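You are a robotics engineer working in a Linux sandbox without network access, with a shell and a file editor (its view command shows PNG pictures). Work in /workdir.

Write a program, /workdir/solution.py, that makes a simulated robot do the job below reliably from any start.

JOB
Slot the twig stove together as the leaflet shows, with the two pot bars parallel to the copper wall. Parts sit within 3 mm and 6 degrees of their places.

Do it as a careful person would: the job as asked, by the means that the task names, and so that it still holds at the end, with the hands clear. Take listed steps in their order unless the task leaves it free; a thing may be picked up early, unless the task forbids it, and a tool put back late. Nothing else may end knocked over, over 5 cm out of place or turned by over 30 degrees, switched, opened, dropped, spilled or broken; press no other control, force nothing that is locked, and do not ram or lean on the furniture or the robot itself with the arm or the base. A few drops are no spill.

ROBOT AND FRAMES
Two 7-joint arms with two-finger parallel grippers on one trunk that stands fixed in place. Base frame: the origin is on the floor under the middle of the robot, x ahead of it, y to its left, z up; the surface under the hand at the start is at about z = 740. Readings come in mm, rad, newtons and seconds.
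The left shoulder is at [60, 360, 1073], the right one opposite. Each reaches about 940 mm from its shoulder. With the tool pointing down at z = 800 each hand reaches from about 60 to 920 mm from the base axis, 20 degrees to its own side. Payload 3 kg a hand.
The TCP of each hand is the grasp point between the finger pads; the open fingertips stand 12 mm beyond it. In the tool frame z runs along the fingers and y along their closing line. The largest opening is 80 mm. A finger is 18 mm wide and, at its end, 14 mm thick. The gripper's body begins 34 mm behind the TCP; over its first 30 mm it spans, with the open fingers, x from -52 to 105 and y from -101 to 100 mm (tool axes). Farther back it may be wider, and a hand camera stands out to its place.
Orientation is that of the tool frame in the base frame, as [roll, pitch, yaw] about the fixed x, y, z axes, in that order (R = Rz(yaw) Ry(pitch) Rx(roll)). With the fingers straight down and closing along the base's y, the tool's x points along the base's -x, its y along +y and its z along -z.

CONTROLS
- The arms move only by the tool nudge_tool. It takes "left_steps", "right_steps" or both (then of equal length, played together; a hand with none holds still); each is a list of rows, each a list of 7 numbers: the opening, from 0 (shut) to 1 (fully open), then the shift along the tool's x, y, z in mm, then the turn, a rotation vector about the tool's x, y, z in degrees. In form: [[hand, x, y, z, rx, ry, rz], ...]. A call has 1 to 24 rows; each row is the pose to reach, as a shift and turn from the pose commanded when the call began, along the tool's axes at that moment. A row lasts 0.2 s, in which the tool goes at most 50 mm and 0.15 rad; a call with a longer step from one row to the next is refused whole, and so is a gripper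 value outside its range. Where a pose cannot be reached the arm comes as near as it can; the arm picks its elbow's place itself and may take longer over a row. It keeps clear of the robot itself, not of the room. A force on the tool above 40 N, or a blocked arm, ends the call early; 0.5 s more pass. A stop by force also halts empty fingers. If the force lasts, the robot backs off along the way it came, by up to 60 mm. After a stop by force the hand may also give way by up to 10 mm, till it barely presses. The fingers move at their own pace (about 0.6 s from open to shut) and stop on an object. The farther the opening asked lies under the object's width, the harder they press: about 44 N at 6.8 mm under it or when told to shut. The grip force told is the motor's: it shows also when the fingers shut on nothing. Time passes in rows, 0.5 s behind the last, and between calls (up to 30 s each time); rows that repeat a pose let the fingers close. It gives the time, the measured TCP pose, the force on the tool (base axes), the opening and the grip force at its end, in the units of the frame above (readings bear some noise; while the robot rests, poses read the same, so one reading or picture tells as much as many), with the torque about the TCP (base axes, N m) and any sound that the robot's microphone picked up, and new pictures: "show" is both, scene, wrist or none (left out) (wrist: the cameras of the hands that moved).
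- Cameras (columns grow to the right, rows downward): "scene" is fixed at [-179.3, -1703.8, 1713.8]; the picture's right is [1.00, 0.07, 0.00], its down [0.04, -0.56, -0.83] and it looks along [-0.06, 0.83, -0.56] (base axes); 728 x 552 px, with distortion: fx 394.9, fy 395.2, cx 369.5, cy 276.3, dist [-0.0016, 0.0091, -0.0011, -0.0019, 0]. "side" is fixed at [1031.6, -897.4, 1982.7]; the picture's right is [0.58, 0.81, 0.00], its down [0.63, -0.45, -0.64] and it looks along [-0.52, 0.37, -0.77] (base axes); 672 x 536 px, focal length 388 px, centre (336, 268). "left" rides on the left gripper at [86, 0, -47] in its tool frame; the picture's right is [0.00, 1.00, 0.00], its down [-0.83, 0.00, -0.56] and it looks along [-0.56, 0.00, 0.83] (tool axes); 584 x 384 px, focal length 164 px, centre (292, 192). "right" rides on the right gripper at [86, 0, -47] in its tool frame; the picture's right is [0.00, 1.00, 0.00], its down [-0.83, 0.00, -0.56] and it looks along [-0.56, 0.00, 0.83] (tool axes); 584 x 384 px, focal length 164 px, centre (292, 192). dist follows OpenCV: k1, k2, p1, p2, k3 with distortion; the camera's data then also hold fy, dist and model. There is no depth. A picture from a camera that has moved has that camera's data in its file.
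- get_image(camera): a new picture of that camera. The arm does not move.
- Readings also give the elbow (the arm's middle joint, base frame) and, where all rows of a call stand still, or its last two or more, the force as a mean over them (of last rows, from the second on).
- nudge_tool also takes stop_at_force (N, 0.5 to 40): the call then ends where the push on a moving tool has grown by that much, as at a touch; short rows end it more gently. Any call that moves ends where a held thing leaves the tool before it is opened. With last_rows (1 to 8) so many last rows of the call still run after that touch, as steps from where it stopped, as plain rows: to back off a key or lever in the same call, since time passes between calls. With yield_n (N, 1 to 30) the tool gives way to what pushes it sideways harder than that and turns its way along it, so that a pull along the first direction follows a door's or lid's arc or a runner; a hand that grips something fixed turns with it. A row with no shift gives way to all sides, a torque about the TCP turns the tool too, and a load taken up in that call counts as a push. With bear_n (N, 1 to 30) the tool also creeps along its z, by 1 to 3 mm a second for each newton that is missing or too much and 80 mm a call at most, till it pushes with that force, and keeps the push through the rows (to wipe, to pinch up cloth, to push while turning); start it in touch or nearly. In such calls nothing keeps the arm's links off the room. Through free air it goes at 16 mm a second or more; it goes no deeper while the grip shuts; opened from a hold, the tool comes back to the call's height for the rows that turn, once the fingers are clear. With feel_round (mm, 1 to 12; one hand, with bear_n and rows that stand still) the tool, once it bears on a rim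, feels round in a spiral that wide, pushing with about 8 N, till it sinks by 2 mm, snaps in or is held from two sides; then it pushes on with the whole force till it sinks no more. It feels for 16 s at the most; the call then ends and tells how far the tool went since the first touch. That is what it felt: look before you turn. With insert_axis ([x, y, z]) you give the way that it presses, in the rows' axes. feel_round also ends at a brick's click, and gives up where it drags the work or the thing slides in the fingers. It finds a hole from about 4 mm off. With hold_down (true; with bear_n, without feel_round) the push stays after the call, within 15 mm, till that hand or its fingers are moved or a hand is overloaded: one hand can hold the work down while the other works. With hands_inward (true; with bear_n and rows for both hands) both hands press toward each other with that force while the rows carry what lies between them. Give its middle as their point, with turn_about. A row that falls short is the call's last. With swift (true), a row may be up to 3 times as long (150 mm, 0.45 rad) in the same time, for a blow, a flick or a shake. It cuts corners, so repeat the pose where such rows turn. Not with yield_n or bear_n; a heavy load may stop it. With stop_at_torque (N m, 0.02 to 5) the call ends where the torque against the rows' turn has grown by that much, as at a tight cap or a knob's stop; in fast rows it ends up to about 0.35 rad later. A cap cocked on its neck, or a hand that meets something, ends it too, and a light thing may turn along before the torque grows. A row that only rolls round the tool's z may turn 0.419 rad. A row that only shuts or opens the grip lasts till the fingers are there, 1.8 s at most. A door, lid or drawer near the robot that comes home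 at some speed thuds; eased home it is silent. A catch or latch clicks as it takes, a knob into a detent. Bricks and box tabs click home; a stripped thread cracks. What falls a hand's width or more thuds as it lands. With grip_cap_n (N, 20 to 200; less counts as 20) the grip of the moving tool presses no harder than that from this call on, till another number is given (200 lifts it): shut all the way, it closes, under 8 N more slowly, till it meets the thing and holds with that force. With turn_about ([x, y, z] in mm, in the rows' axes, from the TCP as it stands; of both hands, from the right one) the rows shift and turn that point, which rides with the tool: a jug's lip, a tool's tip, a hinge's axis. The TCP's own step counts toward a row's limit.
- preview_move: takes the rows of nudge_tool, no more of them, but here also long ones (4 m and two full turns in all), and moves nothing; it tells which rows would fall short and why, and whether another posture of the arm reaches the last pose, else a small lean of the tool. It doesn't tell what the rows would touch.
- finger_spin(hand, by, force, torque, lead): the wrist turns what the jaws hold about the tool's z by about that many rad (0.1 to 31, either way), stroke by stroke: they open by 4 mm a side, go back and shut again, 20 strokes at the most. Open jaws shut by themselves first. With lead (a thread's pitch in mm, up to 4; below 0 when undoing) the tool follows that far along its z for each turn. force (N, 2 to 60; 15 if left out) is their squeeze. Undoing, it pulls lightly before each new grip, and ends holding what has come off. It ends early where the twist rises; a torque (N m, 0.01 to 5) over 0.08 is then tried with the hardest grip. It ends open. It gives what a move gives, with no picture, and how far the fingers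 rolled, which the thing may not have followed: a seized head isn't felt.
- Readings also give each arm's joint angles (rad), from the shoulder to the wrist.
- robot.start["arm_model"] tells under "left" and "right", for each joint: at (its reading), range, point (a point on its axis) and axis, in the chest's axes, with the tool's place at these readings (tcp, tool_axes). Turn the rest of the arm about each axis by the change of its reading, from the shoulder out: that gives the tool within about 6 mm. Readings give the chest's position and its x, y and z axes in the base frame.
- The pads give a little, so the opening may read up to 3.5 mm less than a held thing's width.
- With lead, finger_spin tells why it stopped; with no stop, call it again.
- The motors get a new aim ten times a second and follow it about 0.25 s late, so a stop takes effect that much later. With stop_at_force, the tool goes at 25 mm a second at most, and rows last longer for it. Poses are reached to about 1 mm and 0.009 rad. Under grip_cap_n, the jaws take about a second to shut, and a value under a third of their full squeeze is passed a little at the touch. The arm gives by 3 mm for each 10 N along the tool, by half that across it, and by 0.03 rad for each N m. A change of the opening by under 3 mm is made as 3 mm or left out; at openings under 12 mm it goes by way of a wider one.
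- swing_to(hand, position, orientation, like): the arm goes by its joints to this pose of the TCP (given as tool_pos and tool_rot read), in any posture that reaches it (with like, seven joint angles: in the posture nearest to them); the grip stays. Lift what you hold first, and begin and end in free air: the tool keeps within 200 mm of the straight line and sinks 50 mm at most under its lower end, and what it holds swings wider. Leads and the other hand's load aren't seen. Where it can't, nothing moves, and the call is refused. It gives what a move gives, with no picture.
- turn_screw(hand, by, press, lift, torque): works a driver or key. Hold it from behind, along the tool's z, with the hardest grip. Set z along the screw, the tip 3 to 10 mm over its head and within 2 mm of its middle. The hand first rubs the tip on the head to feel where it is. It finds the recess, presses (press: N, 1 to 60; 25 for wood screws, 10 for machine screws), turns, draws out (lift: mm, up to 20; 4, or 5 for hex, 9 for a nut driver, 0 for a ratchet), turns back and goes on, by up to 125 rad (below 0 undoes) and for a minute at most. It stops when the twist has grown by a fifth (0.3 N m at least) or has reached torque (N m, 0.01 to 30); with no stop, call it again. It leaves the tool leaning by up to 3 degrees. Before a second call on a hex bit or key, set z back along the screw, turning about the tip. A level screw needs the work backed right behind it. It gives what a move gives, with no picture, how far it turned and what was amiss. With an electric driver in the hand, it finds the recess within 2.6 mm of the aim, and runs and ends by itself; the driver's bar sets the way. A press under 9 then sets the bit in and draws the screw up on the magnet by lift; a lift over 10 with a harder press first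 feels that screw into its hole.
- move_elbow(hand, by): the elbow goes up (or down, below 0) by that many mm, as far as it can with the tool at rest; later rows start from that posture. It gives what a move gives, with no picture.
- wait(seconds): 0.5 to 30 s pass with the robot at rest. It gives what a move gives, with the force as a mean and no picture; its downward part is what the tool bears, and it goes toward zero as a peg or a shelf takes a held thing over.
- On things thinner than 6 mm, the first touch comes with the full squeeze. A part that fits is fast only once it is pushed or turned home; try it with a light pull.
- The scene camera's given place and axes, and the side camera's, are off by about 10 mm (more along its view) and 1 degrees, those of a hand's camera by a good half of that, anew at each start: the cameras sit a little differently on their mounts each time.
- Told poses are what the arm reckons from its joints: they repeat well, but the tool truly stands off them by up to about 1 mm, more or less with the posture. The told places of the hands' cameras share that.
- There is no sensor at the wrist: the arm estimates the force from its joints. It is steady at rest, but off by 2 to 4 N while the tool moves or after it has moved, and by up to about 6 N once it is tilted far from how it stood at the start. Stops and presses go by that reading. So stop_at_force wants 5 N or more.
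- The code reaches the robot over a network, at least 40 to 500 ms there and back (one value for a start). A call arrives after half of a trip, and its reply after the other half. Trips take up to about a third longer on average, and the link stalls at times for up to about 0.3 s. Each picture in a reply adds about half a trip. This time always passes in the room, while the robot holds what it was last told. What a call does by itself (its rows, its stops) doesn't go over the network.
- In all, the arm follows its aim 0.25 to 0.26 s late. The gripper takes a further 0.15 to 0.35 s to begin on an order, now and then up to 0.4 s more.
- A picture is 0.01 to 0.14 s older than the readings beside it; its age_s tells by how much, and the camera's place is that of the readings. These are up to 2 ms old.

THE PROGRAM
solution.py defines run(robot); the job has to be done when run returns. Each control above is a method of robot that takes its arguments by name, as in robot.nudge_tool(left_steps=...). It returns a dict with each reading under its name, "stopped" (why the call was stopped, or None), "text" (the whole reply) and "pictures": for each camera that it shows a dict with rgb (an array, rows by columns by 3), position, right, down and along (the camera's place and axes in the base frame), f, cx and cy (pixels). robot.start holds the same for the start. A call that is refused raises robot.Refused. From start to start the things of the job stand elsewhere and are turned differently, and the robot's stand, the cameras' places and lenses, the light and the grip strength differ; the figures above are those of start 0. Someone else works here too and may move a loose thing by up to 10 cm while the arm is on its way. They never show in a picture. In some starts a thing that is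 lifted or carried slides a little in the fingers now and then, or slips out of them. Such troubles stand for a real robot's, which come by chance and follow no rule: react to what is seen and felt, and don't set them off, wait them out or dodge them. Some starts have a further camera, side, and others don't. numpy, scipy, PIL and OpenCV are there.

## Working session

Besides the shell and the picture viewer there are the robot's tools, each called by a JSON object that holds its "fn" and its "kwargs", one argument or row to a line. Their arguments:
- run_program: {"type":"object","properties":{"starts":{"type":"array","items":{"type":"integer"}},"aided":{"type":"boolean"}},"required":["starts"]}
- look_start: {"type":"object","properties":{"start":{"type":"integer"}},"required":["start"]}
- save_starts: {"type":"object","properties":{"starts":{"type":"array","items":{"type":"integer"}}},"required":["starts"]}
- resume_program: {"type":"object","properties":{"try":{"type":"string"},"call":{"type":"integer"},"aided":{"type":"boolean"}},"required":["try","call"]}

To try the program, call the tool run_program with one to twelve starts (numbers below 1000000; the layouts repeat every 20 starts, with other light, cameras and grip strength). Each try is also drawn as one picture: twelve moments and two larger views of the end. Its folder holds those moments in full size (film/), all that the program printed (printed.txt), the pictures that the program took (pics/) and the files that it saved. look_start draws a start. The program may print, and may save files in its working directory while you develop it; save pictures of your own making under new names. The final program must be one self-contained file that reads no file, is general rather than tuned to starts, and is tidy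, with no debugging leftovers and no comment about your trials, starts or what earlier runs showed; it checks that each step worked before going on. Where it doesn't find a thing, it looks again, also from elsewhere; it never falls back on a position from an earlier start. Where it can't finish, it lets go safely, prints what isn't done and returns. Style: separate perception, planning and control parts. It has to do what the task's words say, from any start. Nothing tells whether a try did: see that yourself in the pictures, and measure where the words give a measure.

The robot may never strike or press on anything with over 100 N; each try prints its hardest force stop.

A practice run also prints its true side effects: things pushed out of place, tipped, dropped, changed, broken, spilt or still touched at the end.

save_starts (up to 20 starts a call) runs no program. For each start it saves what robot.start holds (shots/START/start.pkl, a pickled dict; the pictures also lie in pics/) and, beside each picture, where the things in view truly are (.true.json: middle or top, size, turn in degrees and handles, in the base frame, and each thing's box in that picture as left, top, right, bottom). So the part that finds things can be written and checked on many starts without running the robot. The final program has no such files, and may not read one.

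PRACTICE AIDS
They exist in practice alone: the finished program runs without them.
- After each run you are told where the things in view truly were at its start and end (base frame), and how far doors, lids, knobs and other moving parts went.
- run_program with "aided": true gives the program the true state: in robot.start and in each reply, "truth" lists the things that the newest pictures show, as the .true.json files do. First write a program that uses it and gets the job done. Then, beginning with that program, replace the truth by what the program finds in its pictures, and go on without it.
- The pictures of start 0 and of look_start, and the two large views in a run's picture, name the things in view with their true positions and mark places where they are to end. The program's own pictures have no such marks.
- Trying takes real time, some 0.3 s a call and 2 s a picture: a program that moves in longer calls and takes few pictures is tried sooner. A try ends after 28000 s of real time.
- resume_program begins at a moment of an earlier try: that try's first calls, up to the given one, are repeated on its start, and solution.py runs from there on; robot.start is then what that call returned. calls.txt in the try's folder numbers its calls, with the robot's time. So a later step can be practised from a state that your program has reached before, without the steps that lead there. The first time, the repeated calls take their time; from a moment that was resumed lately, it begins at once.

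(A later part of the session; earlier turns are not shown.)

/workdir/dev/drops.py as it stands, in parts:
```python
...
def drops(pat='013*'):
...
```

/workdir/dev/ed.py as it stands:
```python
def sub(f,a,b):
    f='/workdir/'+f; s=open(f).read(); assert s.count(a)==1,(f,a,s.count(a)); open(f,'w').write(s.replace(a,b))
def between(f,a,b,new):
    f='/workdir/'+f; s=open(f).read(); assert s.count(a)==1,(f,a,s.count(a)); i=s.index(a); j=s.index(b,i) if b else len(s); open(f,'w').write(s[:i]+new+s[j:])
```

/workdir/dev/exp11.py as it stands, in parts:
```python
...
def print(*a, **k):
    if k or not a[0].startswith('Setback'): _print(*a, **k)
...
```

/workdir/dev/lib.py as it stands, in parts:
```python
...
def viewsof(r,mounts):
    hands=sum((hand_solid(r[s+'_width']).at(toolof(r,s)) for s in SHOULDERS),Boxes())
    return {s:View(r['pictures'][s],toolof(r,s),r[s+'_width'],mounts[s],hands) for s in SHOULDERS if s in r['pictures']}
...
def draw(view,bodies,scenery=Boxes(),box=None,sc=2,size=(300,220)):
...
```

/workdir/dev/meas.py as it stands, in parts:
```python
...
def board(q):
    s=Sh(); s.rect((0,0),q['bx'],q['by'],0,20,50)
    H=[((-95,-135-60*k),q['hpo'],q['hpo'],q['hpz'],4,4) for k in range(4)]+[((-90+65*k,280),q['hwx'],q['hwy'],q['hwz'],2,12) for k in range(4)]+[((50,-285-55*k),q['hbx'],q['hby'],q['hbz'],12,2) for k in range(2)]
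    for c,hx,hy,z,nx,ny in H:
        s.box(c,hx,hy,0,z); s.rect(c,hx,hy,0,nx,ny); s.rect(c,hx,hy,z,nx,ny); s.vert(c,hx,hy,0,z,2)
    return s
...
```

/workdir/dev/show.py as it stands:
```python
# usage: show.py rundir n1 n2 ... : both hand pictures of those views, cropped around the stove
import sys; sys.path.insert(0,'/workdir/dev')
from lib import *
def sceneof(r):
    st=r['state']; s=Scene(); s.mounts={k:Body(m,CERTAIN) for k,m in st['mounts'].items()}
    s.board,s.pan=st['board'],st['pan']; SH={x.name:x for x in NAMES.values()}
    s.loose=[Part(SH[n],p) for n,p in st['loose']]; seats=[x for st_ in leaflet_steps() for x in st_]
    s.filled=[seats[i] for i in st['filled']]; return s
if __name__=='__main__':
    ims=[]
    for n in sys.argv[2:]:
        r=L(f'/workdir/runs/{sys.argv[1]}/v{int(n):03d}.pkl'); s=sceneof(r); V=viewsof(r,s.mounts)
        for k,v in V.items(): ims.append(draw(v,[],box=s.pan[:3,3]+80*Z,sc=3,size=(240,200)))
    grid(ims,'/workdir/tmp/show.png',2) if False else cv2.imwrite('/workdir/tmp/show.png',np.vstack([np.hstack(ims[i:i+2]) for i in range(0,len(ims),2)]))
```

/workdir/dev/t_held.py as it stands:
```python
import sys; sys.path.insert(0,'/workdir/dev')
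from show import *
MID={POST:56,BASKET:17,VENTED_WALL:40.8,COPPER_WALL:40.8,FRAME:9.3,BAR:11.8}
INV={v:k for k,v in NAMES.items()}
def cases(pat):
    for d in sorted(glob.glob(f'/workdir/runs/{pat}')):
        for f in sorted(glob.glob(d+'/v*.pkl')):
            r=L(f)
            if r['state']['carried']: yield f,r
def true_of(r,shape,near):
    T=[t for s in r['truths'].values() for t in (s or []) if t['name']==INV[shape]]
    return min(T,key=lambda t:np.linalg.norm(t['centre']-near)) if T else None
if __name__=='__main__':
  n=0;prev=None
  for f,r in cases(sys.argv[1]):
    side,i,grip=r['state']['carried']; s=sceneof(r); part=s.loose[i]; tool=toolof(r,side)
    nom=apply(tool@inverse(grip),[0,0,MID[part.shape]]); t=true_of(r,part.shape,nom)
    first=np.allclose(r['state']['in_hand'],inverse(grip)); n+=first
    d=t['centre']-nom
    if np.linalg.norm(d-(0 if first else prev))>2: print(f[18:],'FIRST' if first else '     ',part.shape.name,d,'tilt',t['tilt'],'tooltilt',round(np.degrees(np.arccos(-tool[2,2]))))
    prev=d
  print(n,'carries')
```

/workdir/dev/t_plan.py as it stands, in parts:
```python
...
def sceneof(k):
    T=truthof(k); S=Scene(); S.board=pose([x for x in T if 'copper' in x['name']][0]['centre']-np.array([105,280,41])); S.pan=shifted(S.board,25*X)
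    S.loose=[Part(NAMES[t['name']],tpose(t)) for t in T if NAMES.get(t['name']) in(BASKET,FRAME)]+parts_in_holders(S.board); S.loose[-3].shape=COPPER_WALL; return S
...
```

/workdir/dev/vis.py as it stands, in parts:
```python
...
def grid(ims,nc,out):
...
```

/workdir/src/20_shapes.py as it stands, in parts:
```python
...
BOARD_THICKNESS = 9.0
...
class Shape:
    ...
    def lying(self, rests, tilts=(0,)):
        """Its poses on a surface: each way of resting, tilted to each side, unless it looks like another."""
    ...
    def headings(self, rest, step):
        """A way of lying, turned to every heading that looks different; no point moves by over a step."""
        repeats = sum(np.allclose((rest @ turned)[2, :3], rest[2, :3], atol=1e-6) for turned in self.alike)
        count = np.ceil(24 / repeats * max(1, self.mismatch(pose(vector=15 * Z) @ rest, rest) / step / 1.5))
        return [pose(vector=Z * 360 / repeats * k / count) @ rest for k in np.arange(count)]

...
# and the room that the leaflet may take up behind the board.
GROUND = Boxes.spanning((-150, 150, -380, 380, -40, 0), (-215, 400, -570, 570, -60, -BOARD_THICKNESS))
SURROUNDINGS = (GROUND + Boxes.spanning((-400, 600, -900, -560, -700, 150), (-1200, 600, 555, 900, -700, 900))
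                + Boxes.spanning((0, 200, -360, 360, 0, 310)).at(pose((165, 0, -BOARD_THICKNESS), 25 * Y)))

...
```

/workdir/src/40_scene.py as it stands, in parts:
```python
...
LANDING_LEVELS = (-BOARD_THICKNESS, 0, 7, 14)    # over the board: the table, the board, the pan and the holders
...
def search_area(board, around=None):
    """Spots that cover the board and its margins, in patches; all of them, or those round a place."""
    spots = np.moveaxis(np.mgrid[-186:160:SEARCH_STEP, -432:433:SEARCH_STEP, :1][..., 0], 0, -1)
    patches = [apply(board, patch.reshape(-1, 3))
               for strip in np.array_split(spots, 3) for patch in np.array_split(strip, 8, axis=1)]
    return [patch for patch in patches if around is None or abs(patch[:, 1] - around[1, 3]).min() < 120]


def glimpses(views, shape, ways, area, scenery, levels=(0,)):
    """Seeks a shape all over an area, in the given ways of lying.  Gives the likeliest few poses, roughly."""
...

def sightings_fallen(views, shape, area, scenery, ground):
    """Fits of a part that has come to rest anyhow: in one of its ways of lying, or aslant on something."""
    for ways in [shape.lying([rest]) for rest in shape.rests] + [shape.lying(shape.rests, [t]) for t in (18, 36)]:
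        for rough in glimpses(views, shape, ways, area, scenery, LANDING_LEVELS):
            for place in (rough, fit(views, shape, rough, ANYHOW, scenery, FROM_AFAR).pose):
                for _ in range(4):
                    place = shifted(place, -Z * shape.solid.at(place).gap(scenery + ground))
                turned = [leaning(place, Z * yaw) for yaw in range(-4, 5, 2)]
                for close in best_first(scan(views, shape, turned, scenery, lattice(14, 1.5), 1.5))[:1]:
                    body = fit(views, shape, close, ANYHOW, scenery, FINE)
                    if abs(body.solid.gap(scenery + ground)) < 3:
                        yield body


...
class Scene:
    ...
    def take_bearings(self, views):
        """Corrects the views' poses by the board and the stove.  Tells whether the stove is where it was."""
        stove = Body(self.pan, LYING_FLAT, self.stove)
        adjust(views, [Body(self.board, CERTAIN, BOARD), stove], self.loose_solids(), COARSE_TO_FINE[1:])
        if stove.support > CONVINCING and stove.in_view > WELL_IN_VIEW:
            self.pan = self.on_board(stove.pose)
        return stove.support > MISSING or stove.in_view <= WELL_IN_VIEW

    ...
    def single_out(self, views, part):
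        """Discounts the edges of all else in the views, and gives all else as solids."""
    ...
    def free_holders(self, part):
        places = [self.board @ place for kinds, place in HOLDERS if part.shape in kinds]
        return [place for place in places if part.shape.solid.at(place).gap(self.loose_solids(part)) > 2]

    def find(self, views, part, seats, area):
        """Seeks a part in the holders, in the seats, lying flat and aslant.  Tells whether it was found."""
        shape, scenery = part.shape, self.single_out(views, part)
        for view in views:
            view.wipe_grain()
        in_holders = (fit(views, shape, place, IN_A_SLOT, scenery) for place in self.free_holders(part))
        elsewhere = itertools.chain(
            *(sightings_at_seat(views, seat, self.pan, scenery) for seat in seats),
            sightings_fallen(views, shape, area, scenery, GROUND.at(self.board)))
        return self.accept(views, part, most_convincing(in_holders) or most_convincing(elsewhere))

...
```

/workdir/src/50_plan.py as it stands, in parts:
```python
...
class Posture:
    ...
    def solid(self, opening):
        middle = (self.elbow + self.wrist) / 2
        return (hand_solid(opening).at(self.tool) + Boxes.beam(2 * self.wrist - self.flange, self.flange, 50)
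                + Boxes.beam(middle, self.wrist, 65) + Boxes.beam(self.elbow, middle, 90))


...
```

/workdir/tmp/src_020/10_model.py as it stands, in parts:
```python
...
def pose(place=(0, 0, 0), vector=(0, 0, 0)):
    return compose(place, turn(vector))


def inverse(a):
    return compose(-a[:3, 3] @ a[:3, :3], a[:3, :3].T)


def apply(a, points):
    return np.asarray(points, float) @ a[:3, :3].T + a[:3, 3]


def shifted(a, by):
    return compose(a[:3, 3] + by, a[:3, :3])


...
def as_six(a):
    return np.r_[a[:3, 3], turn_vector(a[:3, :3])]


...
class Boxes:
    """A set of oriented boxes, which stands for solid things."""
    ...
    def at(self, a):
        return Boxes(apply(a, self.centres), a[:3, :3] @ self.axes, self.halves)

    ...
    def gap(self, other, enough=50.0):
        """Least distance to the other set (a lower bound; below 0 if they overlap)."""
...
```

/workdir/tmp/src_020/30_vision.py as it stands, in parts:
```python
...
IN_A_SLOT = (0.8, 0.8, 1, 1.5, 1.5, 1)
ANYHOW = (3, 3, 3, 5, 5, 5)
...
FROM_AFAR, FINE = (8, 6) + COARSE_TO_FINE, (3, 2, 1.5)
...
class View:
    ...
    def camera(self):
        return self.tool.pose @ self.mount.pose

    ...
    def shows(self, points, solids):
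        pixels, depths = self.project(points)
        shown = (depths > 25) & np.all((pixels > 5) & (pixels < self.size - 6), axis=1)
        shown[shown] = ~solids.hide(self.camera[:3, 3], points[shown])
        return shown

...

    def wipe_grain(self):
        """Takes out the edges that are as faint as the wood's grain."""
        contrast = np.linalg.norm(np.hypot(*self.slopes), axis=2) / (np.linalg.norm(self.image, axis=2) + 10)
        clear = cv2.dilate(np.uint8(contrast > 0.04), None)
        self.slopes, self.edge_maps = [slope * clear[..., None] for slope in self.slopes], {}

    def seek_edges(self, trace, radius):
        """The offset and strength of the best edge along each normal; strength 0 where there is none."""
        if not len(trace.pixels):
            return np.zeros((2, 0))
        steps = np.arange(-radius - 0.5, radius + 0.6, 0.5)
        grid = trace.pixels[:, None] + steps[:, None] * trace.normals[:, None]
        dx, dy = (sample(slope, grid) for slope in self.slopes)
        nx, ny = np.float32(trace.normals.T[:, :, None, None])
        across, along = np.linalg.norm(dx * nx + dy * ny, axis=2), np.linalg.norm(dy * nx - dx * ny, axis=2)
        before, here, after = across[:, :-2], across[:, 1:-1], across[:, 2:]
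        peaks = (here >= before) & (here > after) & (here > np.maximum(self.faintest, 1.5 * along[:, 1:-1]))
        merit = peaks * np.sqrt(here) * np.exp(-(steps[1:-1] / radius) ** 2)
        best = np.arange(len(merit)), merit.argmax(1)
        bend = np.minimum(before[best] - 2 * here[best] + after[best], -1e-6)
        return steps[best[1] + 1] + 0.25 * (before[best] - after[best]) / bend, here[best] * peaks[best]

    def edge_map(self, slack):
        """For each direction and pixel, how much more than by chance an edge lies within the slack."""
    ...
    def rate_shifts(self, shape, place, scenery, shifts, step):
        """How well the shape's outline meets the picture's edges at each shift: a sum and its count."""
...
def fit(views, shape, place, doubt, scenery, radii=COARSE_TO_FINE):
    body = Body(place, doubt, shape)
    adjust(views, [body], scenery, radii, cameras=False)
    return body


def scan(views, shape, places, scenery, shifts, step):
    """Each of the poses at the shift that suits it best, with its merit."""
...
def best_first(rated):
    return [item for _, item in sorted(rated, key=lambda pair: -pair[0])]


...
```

View /workdir/tmp/show.png

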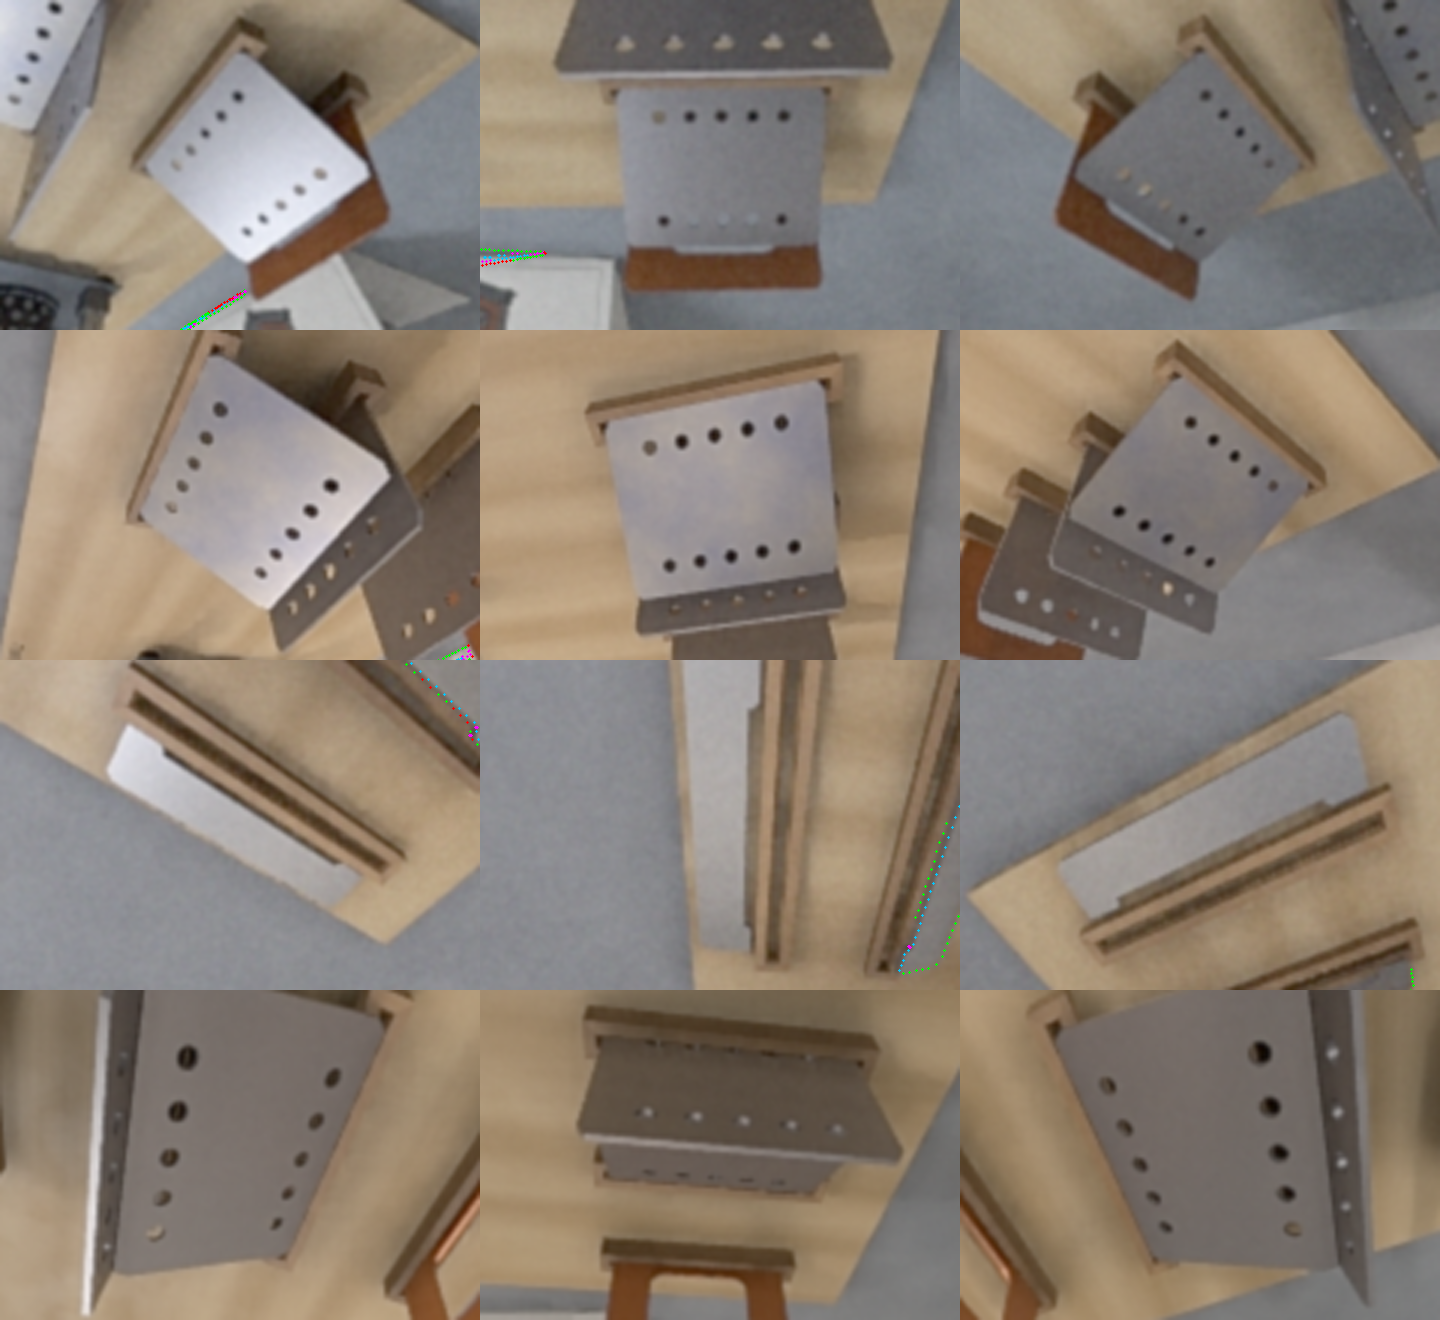

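```bash
cd /workdir/dev; export OMP_NUM_THREADS=1; cat > t_find3.py <<'E'
from t_held import *
from multiprocessing import Pool
D={f'{d[14:]}:{ns[0]}':(d,ns,k,t) for d,ns,k,t in L('/workdir/tmp/drops.pkl')}
def one(a):
    d,ns,k,t=D[a]; rs=[L(d+f'/v{n:03d}.pkl') for n in ns]; s=sceneof(rs[-1]); part=s.loose[rs[-1]['state']['astray']]
    V=[v for r in rs for v in viewsof(r,s.mounts).values()]
    for v in V: s.take_bearings([v])
    sc=s.single_out(V,part); sh=part.shape; out=[a+str(t['centre'])+str(t['tilt'])]
    for v in V: v.wipe_grain()
    err=lambda p: np.linalg.norm(apply(p,[0,0,MID[sh]])-t['centre']); tl=lambda p: np.degrees(np.arccos(p[2,2]))
    for p in s.free_holders(part):
        b=fit(V,sh,p,IN_A_SLOT,sc); out.append(f'  holder {b.support:.2f}/{b.in_view:.0f} {as_six(inverse(p)@b.pose)}')
    for j,ways in enumerate([sh.lying([r]) for r in sh.rests]+[sh.lying(sh.rests,[x]) for x in (18,36)]):
        for i,r in enumerate(glimpses(V,sh,ways,search_area(s.board,part.pose),sc,LANDING_LEVELS)):
            if err(r)<15:
                b=fit(V,sh,r,ANYHOW,sc,FROM_AFAR); out.append(f'  ways{j} #{i} rough e{err(r):.0f} t{tl(r):.0f} fit e{err(b.pose):.1f} t{tl(b.pose):.0f} {b.support:.2f} gap {b.solid.gap(sc+GROUND.at(s.board)):.1f}')
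    return '\n'.join(out)
if __name__=='__main__': print(*Pool(2).map(one,sys.argv[1:]),sep='\n')
E
python t_find3.py 021_start12:32 021_start7:22 021_start15:23 013_start14:28 021_start6:75 021_start7:103 021_start7:99
```

```text
021_start12:32[801.0, 360.0, 784.0]56
  holder 0.12/108 [ 0.8   0.54 -0.91 -2.95  1.89  0.05]
021_start7:22[621.0, 260.0, 784.0]56
  holder 0.11/135 [ 0.53  0.55 -0.45 -3.16  3.86  0.85]
021_start15:23[587.0, 410.0, 784.0]57
  holder 0.08/130 [-0.98  0.71  0.6   0.27 -1.17 -1.19]
013_start14:28[641.0, 360.0, 778.0]46
  holder 0.03/88 [ 0.07 -1.33 -1.8   1.84 -0.3  -0.49]
021_start6:75[679.0, -239.0, 756.0]114
  holder 0.50/22 [-1.77 -0.86 -0.02 -2.94 -0.55  0.17]
  ways0 #0 rough e7 t0 fit e16.6 t2 0.50 gap -19.4
  ways0 #1 rough e12 t0 fit e16.2 t20 0.47 gap -26.9
  ways1 #0 rough e6 t90 fit e3.1 t100 0.88 gap -4.3
  ways1 #1 rough e7 t90 fit e3.4 t55 0.66 gap -1.6
  ways1 #2 rough e8 t90 fit e2.0 t107 0.71 gap -3.8
  ways1 #3 rough e6 t90 fit e1.6 t88 0.28 gap -4.7
  ways2 #0 rough e3 t72 fit e5.1 t84 0.83 gap -4.1
  ways2 #1 rough e7 t18 fit e3.4 t53 0.70 gap -2.2
  ways2 #2 rough e12 t108 fit e4.7 t84 0.69 gap -1.5
  ways2 #4 rough e3 t108 fit e0.7 t113 0.81 gap -0.6
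  ways2 #5 rough e9 t90 fit e3.6 t123 0.68 gap -0.4
  ways2 #6 rough e10 t90 fit e3.4 t69 0.50 gap -5.5
  ways2 #7 rough e3 t72 fit e2.0 t69 0.48 gap -1.6
021_start7:103[729.0, -372.0, 757.0]121
  holder 0.68/46 [-1.53  1.33 -0.21  9.57 -0.65  0.14]
  holder 0.05/13 [-1.28  0.63 -3.2   6.28 -2.65  0.46]
  ways0 #3 rough e10 t0 fit e12.0 t6 0.39 gap -14.5
  ways0 #5 rough e13 t0 fit e13.0 t14 0.32 gap -9.2
  ways1 #0 rough e3 t90 fit e2.1 t131 0.86 gap 0.4
  ways1 #1 rough e3 t90 fit e5.8 t95 0.44 gap -5.7
  ways1 #5 rough e9 t90 fit e8.9 t84 0.30 gap -9.3
  ways2 #1 rough e5 t108 fit e2.2 t132 0.87 gap 0.4
  ways2 #3 rough e9 t108 fit e11.1 t112 0.43 gap -8.8
  ways2 #6 rough e4 t72 fit e7.8 t66 0.71 gap -6.3
  ways3 #0 rough e8 t126 fit e2.3 t132 0.87 gap 0.5
  ways3 #6 rough e9 t54 fit e9.0 t58 0.72 gap -8.7
021_start7:99[729.0, -310.0, 769.0]0
  holder 0.00/8 [-1.24 -0.73 -1.58 -0.7  -0.03 -0.01]
  ways0 #0 rough e4 t0 fit e5.9 t11 0.40 gap 0.1
  ways0 #1 rough e11 t0 fit e8.6 t11 0.26 gap -1.6
  ways1 #3 rough e9 t90 fit e11.1 t78 0.33 gap -3.2
  ways2 #0 rough e14 t18 fit e11.0 t27 0.51 gap -11.4
  ways2 #1 rough e12 t72 fit e11.3 t47 0.58 gap -5.5
  ways2 #3 rough e6 t18 fit e1.6 t7 0.36 gap -0.1
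  ways2 #4 rough e14 t18 fit e13.6 t22 0.38 gap 5.9
  ways2 #6 rough e4 t18 fit e5.7 t23 0.29 gap -4.7
```

```bash
cd /workdir; cat > /tmp/e.py <<'E'
import sys; sys.path.insert(0,'/workdir/dev')
from ed import *
S='src/40_scene.py'
between('src/30_vision.py','    def wipe_grain(','    def seek_edges(','''    def keep_edges(self, mask):
        self.slopes, self.edge_maps = [slope * mask[..., None] for slope in self.slopes], {}

    def wipe_grain(self):
        """Takes out the edges that are as faint as the wood's grain."""
        contrast = np.linalg.norm(np.hypot(*self.slopes), axis=2) / (np.linalg.norm(self.image, axis=2) + 10)
        self.keep_edges(cv2.dilate(np.uint8(contrast > 0.04), None))

    def wipe_beyond(self, place):
        """Takes out the edges that are seen beyond the pose's y axis, on the side of its x."""
        normal = np.cross(place[:3, 3] - self.camera[:3, 3], place[:3, 1]) @ self.camera[:3, :3]
        pixels = np.indices(self.size).T - self.centre
        self.keep_edges(pixels @ normal[:2] + self.focal * normal[2] < 0)

''')
sub(S,'''scenery, ground):
    """Fits of a part that has come to rest anyhow: in one of its ways of lying, or aslant on something."""
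''','''scenery, board):
    """Fits of a part that has come to rest anyhow: in one of its ways of lying, or aslant on something."""
    ground = GROUND.at(board)
    for view in views:
        view.wipe_beyond(board @ LEAFLET_FOOT)
''')
sub(S,'scenery, GROUND.at(self.board))','scenery, self.board)')
sub('src/20_shapes.py','''GROUND = Boxes''','''LEAFLET_FOOT = pose((165, 0, -BOARD_THICKNESS), 25 * Y)
GROUND = Boxes''')
sub('src/20_shapes.py','.at(pose((165, 0, -BOARD_THICKNESS), 25 * Y)))','.at(LEAFLET_FOOT))')
sub('dev/t_find3.py','v.wipe_grain()','v.wipe_grain(); v.wipe_beyond(s.board@LEAFLET_FOOT)')
sub('dev/t_find3.py','if err(r)<15:','if err(r)<15 or os.environ.get("ALL") and j==3:')
E
python /tmp/e.py; cd dev; export OMP_NUM_THREADS=1; ALL=1 python t_find3.py 021_start12:32 021_start7:22 021_start15:23 013_start14:28
```

```text
021_start12:32[801.0, 360.0, 784.0]56
  holder 0.09/106 [ 0.68  0.62 -0.88 -2.75  1.49  0.03]
  ways3 #0 rough e259 t36 fit e262.3 t35 0.30 gap -0.1
  ways3 #1 rough e238 t36 fit e239.8 t36 0.17 gap 9.0
  ways3 #2 rough e236 t36 fit e238.4 t37 0.10 gap 5.1
  ways3 #3 rough e270 t36 fit e272.6 t35 0.41 gap -4.8
  ways3 #4 rough e251 t36 fit e250.7 t35 0.37 gap 10.4
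  ways3 #5 rough e221 t126 fit e222.2 t128 0.35 gap -2.5
  ways3 #6 rough e284 t90 fit e283.3 t90 0.55 gap -0.5
  ways3 #7 rough e82 t126 fit e83.7 t132 0.26 gap -9.0
021_start7:22[621.0, 260.0, 784.0]56
  holder 0.11/135 [ 0.53  0.55 -0.45 -3.16  3.86  0.85]
  ways2 #6 rough e12 t18 fit e12.4 t33 0.44 gap -8.7
  ways3 #0 rough e147 t126 fit e143.7 t125 0.42 gap 0.6
  ways3 #1 rough e160 t90 fit e156.1 t87 0.50 gap -5.6
  ways3 #2 rough e146 t36 fit e140.1 t39 0.33 gap -0.1
  ways3 #3 rough e142 t126 fit e140.8 t123 0.30 gap 0.7
  ways3 #4 rough e178 t36 fit e185.9 t42 0.40 gap 1.3
  ways3 #5 rough e76 t36 fit e77.9 t38 0.10 gap -6.4
  ways3 #6 rough e151 t90 fit e146.4 t97 0.54 gap -11.8
  ways3 #7 rough e77 t126 fit e86.8 t121 0.29 gap -21.2
021_start15:23[587.0, 410.0, 784.0]57
  holder 0.08/129 [-1.02  0.7   0.6   0.25 -1.14 -1.15]
  ways3 #0 rough e123 t36 fit e122.1 t37 0.47 gap -2.5
  ways3 #1 rough e122 t36 fit e123.3 t41 0.19 gap -4.6
  ways3 #2 rough e166 t126 fit e165.9 t124 0.41 gap 1.7
  ways3 #3 rough e162 t90 fit e163.1 t98 0.40 gap -0.1
  ways3 #4 rough e221 t90 fit e223.9 t85 0.44 gap 10.1
  ways3 #5 rough e218 t36 fit e217.6 t34 0.16 gap 7.7
  ways3 #6 rough e161 t126 fit e163.5 t124 0.30 gap 4.5
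  ways3 #7 rough e213 t90 fit e215.4 t85 0.31 gap 19.3
013_start14:28[641.0, 360.0, 778.0]46
  holder 0.03/88 [ 0.07 -1.33 -1.8   1.84 -0.3  -0.49]
  ways3 #0 rough e66 t36 fit e66.8 t32 0.17 gap -8.2
  ways3 #1 rough e106 t90 fit e108.3 t88 0.38 gap 4.2
  ways3 #2 rough e101 t36 fit e99.7 t38 0.28 gap -5.9
  ways3 #3 rough e107 t90 fit e106.9 t91 0.22 gap -7.7
  ways3 #4 rough e115 t90 fit e113.1 t93 0.43 gap 3.9
  ways3 #5 rough e7 t36 fit e0.9 t44 0.85 gap -10.7
  ways3 #6 rough e113 t90 fit e111.5 t91 0.20 gap -0.5
  ways3 #7 rough e63 t36 fit e68.3 t34 0.01 gap -4.7
```

```bash
cd /workdir/dev; export OMP_NUM_THREADS=1; cat > /tmp/t.py <<'E'
import sys; sys.path.insert(0,'/workdir/dev')
from t_find3 import *
def two(a):
    d,ns,k,t=D[a]; rs=[L(d+f'/v{n:03d}.pkl') for n in ns]; s=sceneof(rs[-1]); part=s.loose[rs[-1]['state']['astray']]
    V=[v for r in rs for v in viewsof(r,s.mounts).values()]
    for v in V: s.take_bearings([v])
    sc=s.single_out(V,part); sh=part.shape; out=[a]
    for v in V: v.wipe_grain(); v.wipe_beyond(s.board@LEAFLET_FOOT)
    err=lambda p: np.linalg.norm(apply(p,[0,0,MID[sh]])-t['centre']); tl=lambda p: np.degrees(np.arccos(p[2,2]))
    ways=sh.lying(sh.rests,[36]); rated=[]; out.append(str([round(tl(w)) for w in ways]))
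    for patch in search_area(s.board,part.pose):
        middle = patch.mean(0)
        shifts = np.concatenate([patch - middle + Z * level for level in LANDING_LEVELS])
        nearest = best_first((view.shows(patch[::7] + 20 * Z, sc + view.hands).mean()/ np.linalg.norm(view.camera[:3, 3] - middle), view) for view in V)[:2]
        rated += scan(nearest, sh, [shifted(l, middle) for way in ways for l in sh.headings(way, 6)], Boxes(), shifts, 6)
    rated.sort(key=lambda x:-x[0])
    n=0
    for i,(m,p) in enumerate(rated):
        if i<3 or i==200 or err(p)<9 and n<3:
            n+=err(p)<9; out.append(f'  {i} {m:.2f} e{err(p):.0f} t{tl(p):.0f} gap {sh.solid.at(p).gap(sc):.0f} {apply(inverse(s.board)@p,sh.middle).round()}')
    return '\n'.join(out)
print(*Pool(2).map(two,sys.argv[1:]),sep='\n')
E
python /tmp/t.py 021_start12:32 021_start7:22 021_start15:23
```

```text
021_start12:32
[36, 36, 126, 90]
  0 0.35 e259 t36 gap 50 [-168.  378.   24.]
  1 0.33 e238 t36 gap 50 [-162.  324.   33.]
  2 0.32 e236 t36 gap 48 [-162.  312.   33.]
  75 0.18 e8 t90 gap -24 [ 78. 276.  37.]
  200 0.16 e26 t90 gap -7 [ 48. 270.  30.]
021_start7:22
[36, 36, 126, 90]
  0 0.39 e147 t126 gap 6 [ 36. 168.  25.]
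  1 0.36 e160 t90 gap 26 [ 42. 156.  21.]
  2 0.35 e146 t36 gap 3 [ 42. 174.  33.]
  41 0.26 e7 t126 gap -7 [-54. 276.  32.]
  149 0.20 e7 t126 gap -30 [-54. 276.  39.]
  200 0.19 e71 t36 gap -14 [-18. 222.  33.]
021_start15:23
[36, 36, 126, 90]
  0 0.40 e123 t36 gap -5 [-114.  288.   47.]
  1 0.39 e9 t126 gap -11 [  0. 282.  39.]
  2 0.38 e122 t36 gap -5 [-114.  270.   40.]
  4 0.33 e9 t126 gap -14 [  0. 282.  39.]
  24 0.26 e9 t126 gap -18 [  0. 282.  32.]
  200 0.18 e93 t90 gap -43 [-84. 270.  30.]
```

```bash
cd /workdir/dev; export OMP_NUM_THREADS=1; cat > /tmp/t2.py <<'E'
import sys; sys.path.insert(0,'/workdir/dev')
from t_find3 import *
ims=[]
for a,sg in (('021_start12:32',1),('021_start7:22',1)):
    d,ns,k,t=D[a]; rs=[L(d+f'/v{n:03d}.pkl') for n in ns]; s=sceneof(rs[-1]); part=s.loose[rs[-1]['state']['astray']]
    V=[v for r in rs for v in viewsof(r,s.mounts).values()]
    for v in V: s.take_bearings([v])
    sc=s.single_out(V,part); sh=part.shape
    for v in V: v.wipe_grain(); v.wipe_beyond(s.board@LEAFLET_FOOT)
    p=pose(t['centre'],Y*56*sg)@pose(vector=-90*Z)@pose(-sh.middle)
    b=fit(V,sh,p,ANYHOW,sc,FINE); print(b.support,b.in_view,b.solid.gap(sc),[ (lambda x:(round(float(x[0][0]/x[1]),2),x[1]))(v.rate_shifts(sh,p,Boxes(),np.zeros((1,3)),6)) for v in V])
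    for v in V:
        v.image=np.repeat((v.edge_map(1).max(0).clip(0,1)*255)[...,None],3,2); v.image[...,2]+=60*(1-v.unexplained)
        ims.append(draw(v,[b],sc,box=t['centre'],sc=2,size=(240,180)))
grid(ims,3,'/workdir/tmp/show.png')
E
python /tmp/t2.py
```

```text
0.8107711181364758 50.02088653379404 -2.840060043667112 [(0.25, 53), (0.12, 63), (0.22, 53)]
0.9073193478497958 58.738430954024935 -2.8125679130110455 [(0.55, 53), (0.5, 63), (0.34, 64)]
```

View /workdir/tmp/show.png

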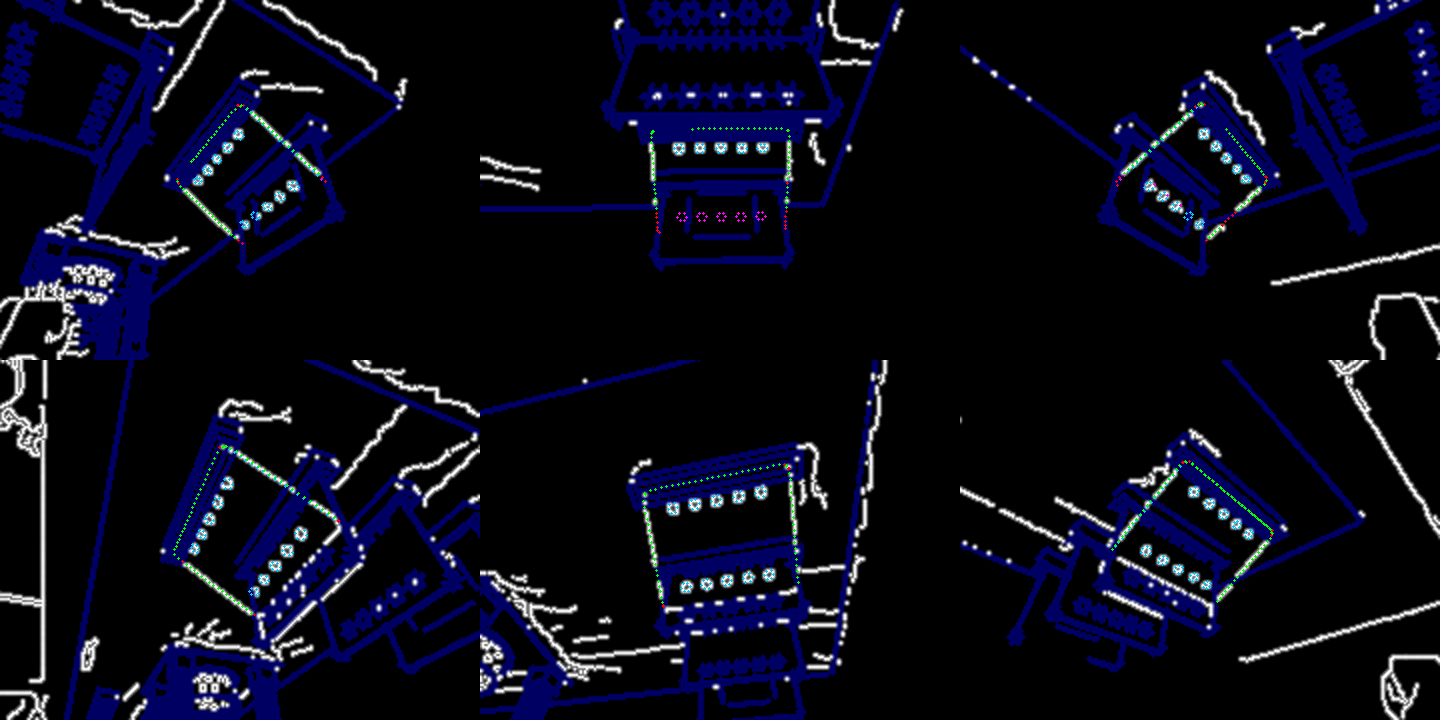

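```bash
cd /workdir; ls; wc -l src/*; ls runs 2>/dev/null | tail -30
```

```text
dev
pics
runs
shots
solution.py
src
start0
tmp
  171 src/10_model.py
  310 src/20_shapes.py
  261 src/30_vision.py
  324 src/40_scene.py
  412 src/50_plan.py
   93 src/60_control.py
  350 src/70_job.py
 1921 total
016_start42
016_start43
016_start44
016_start45
016_start46
016_start47
016_start48
016_start49
016_start50
016_start51
016_start52
016_start53
017_start13
017_start7
018_start13
018_start7
019_start13
019_start7
020_start54
020_start55
020_start56
020_start57
020_start58
020_start59
020_start61
020_start64
021_start12
021_start15
021_start6
021_start7
```

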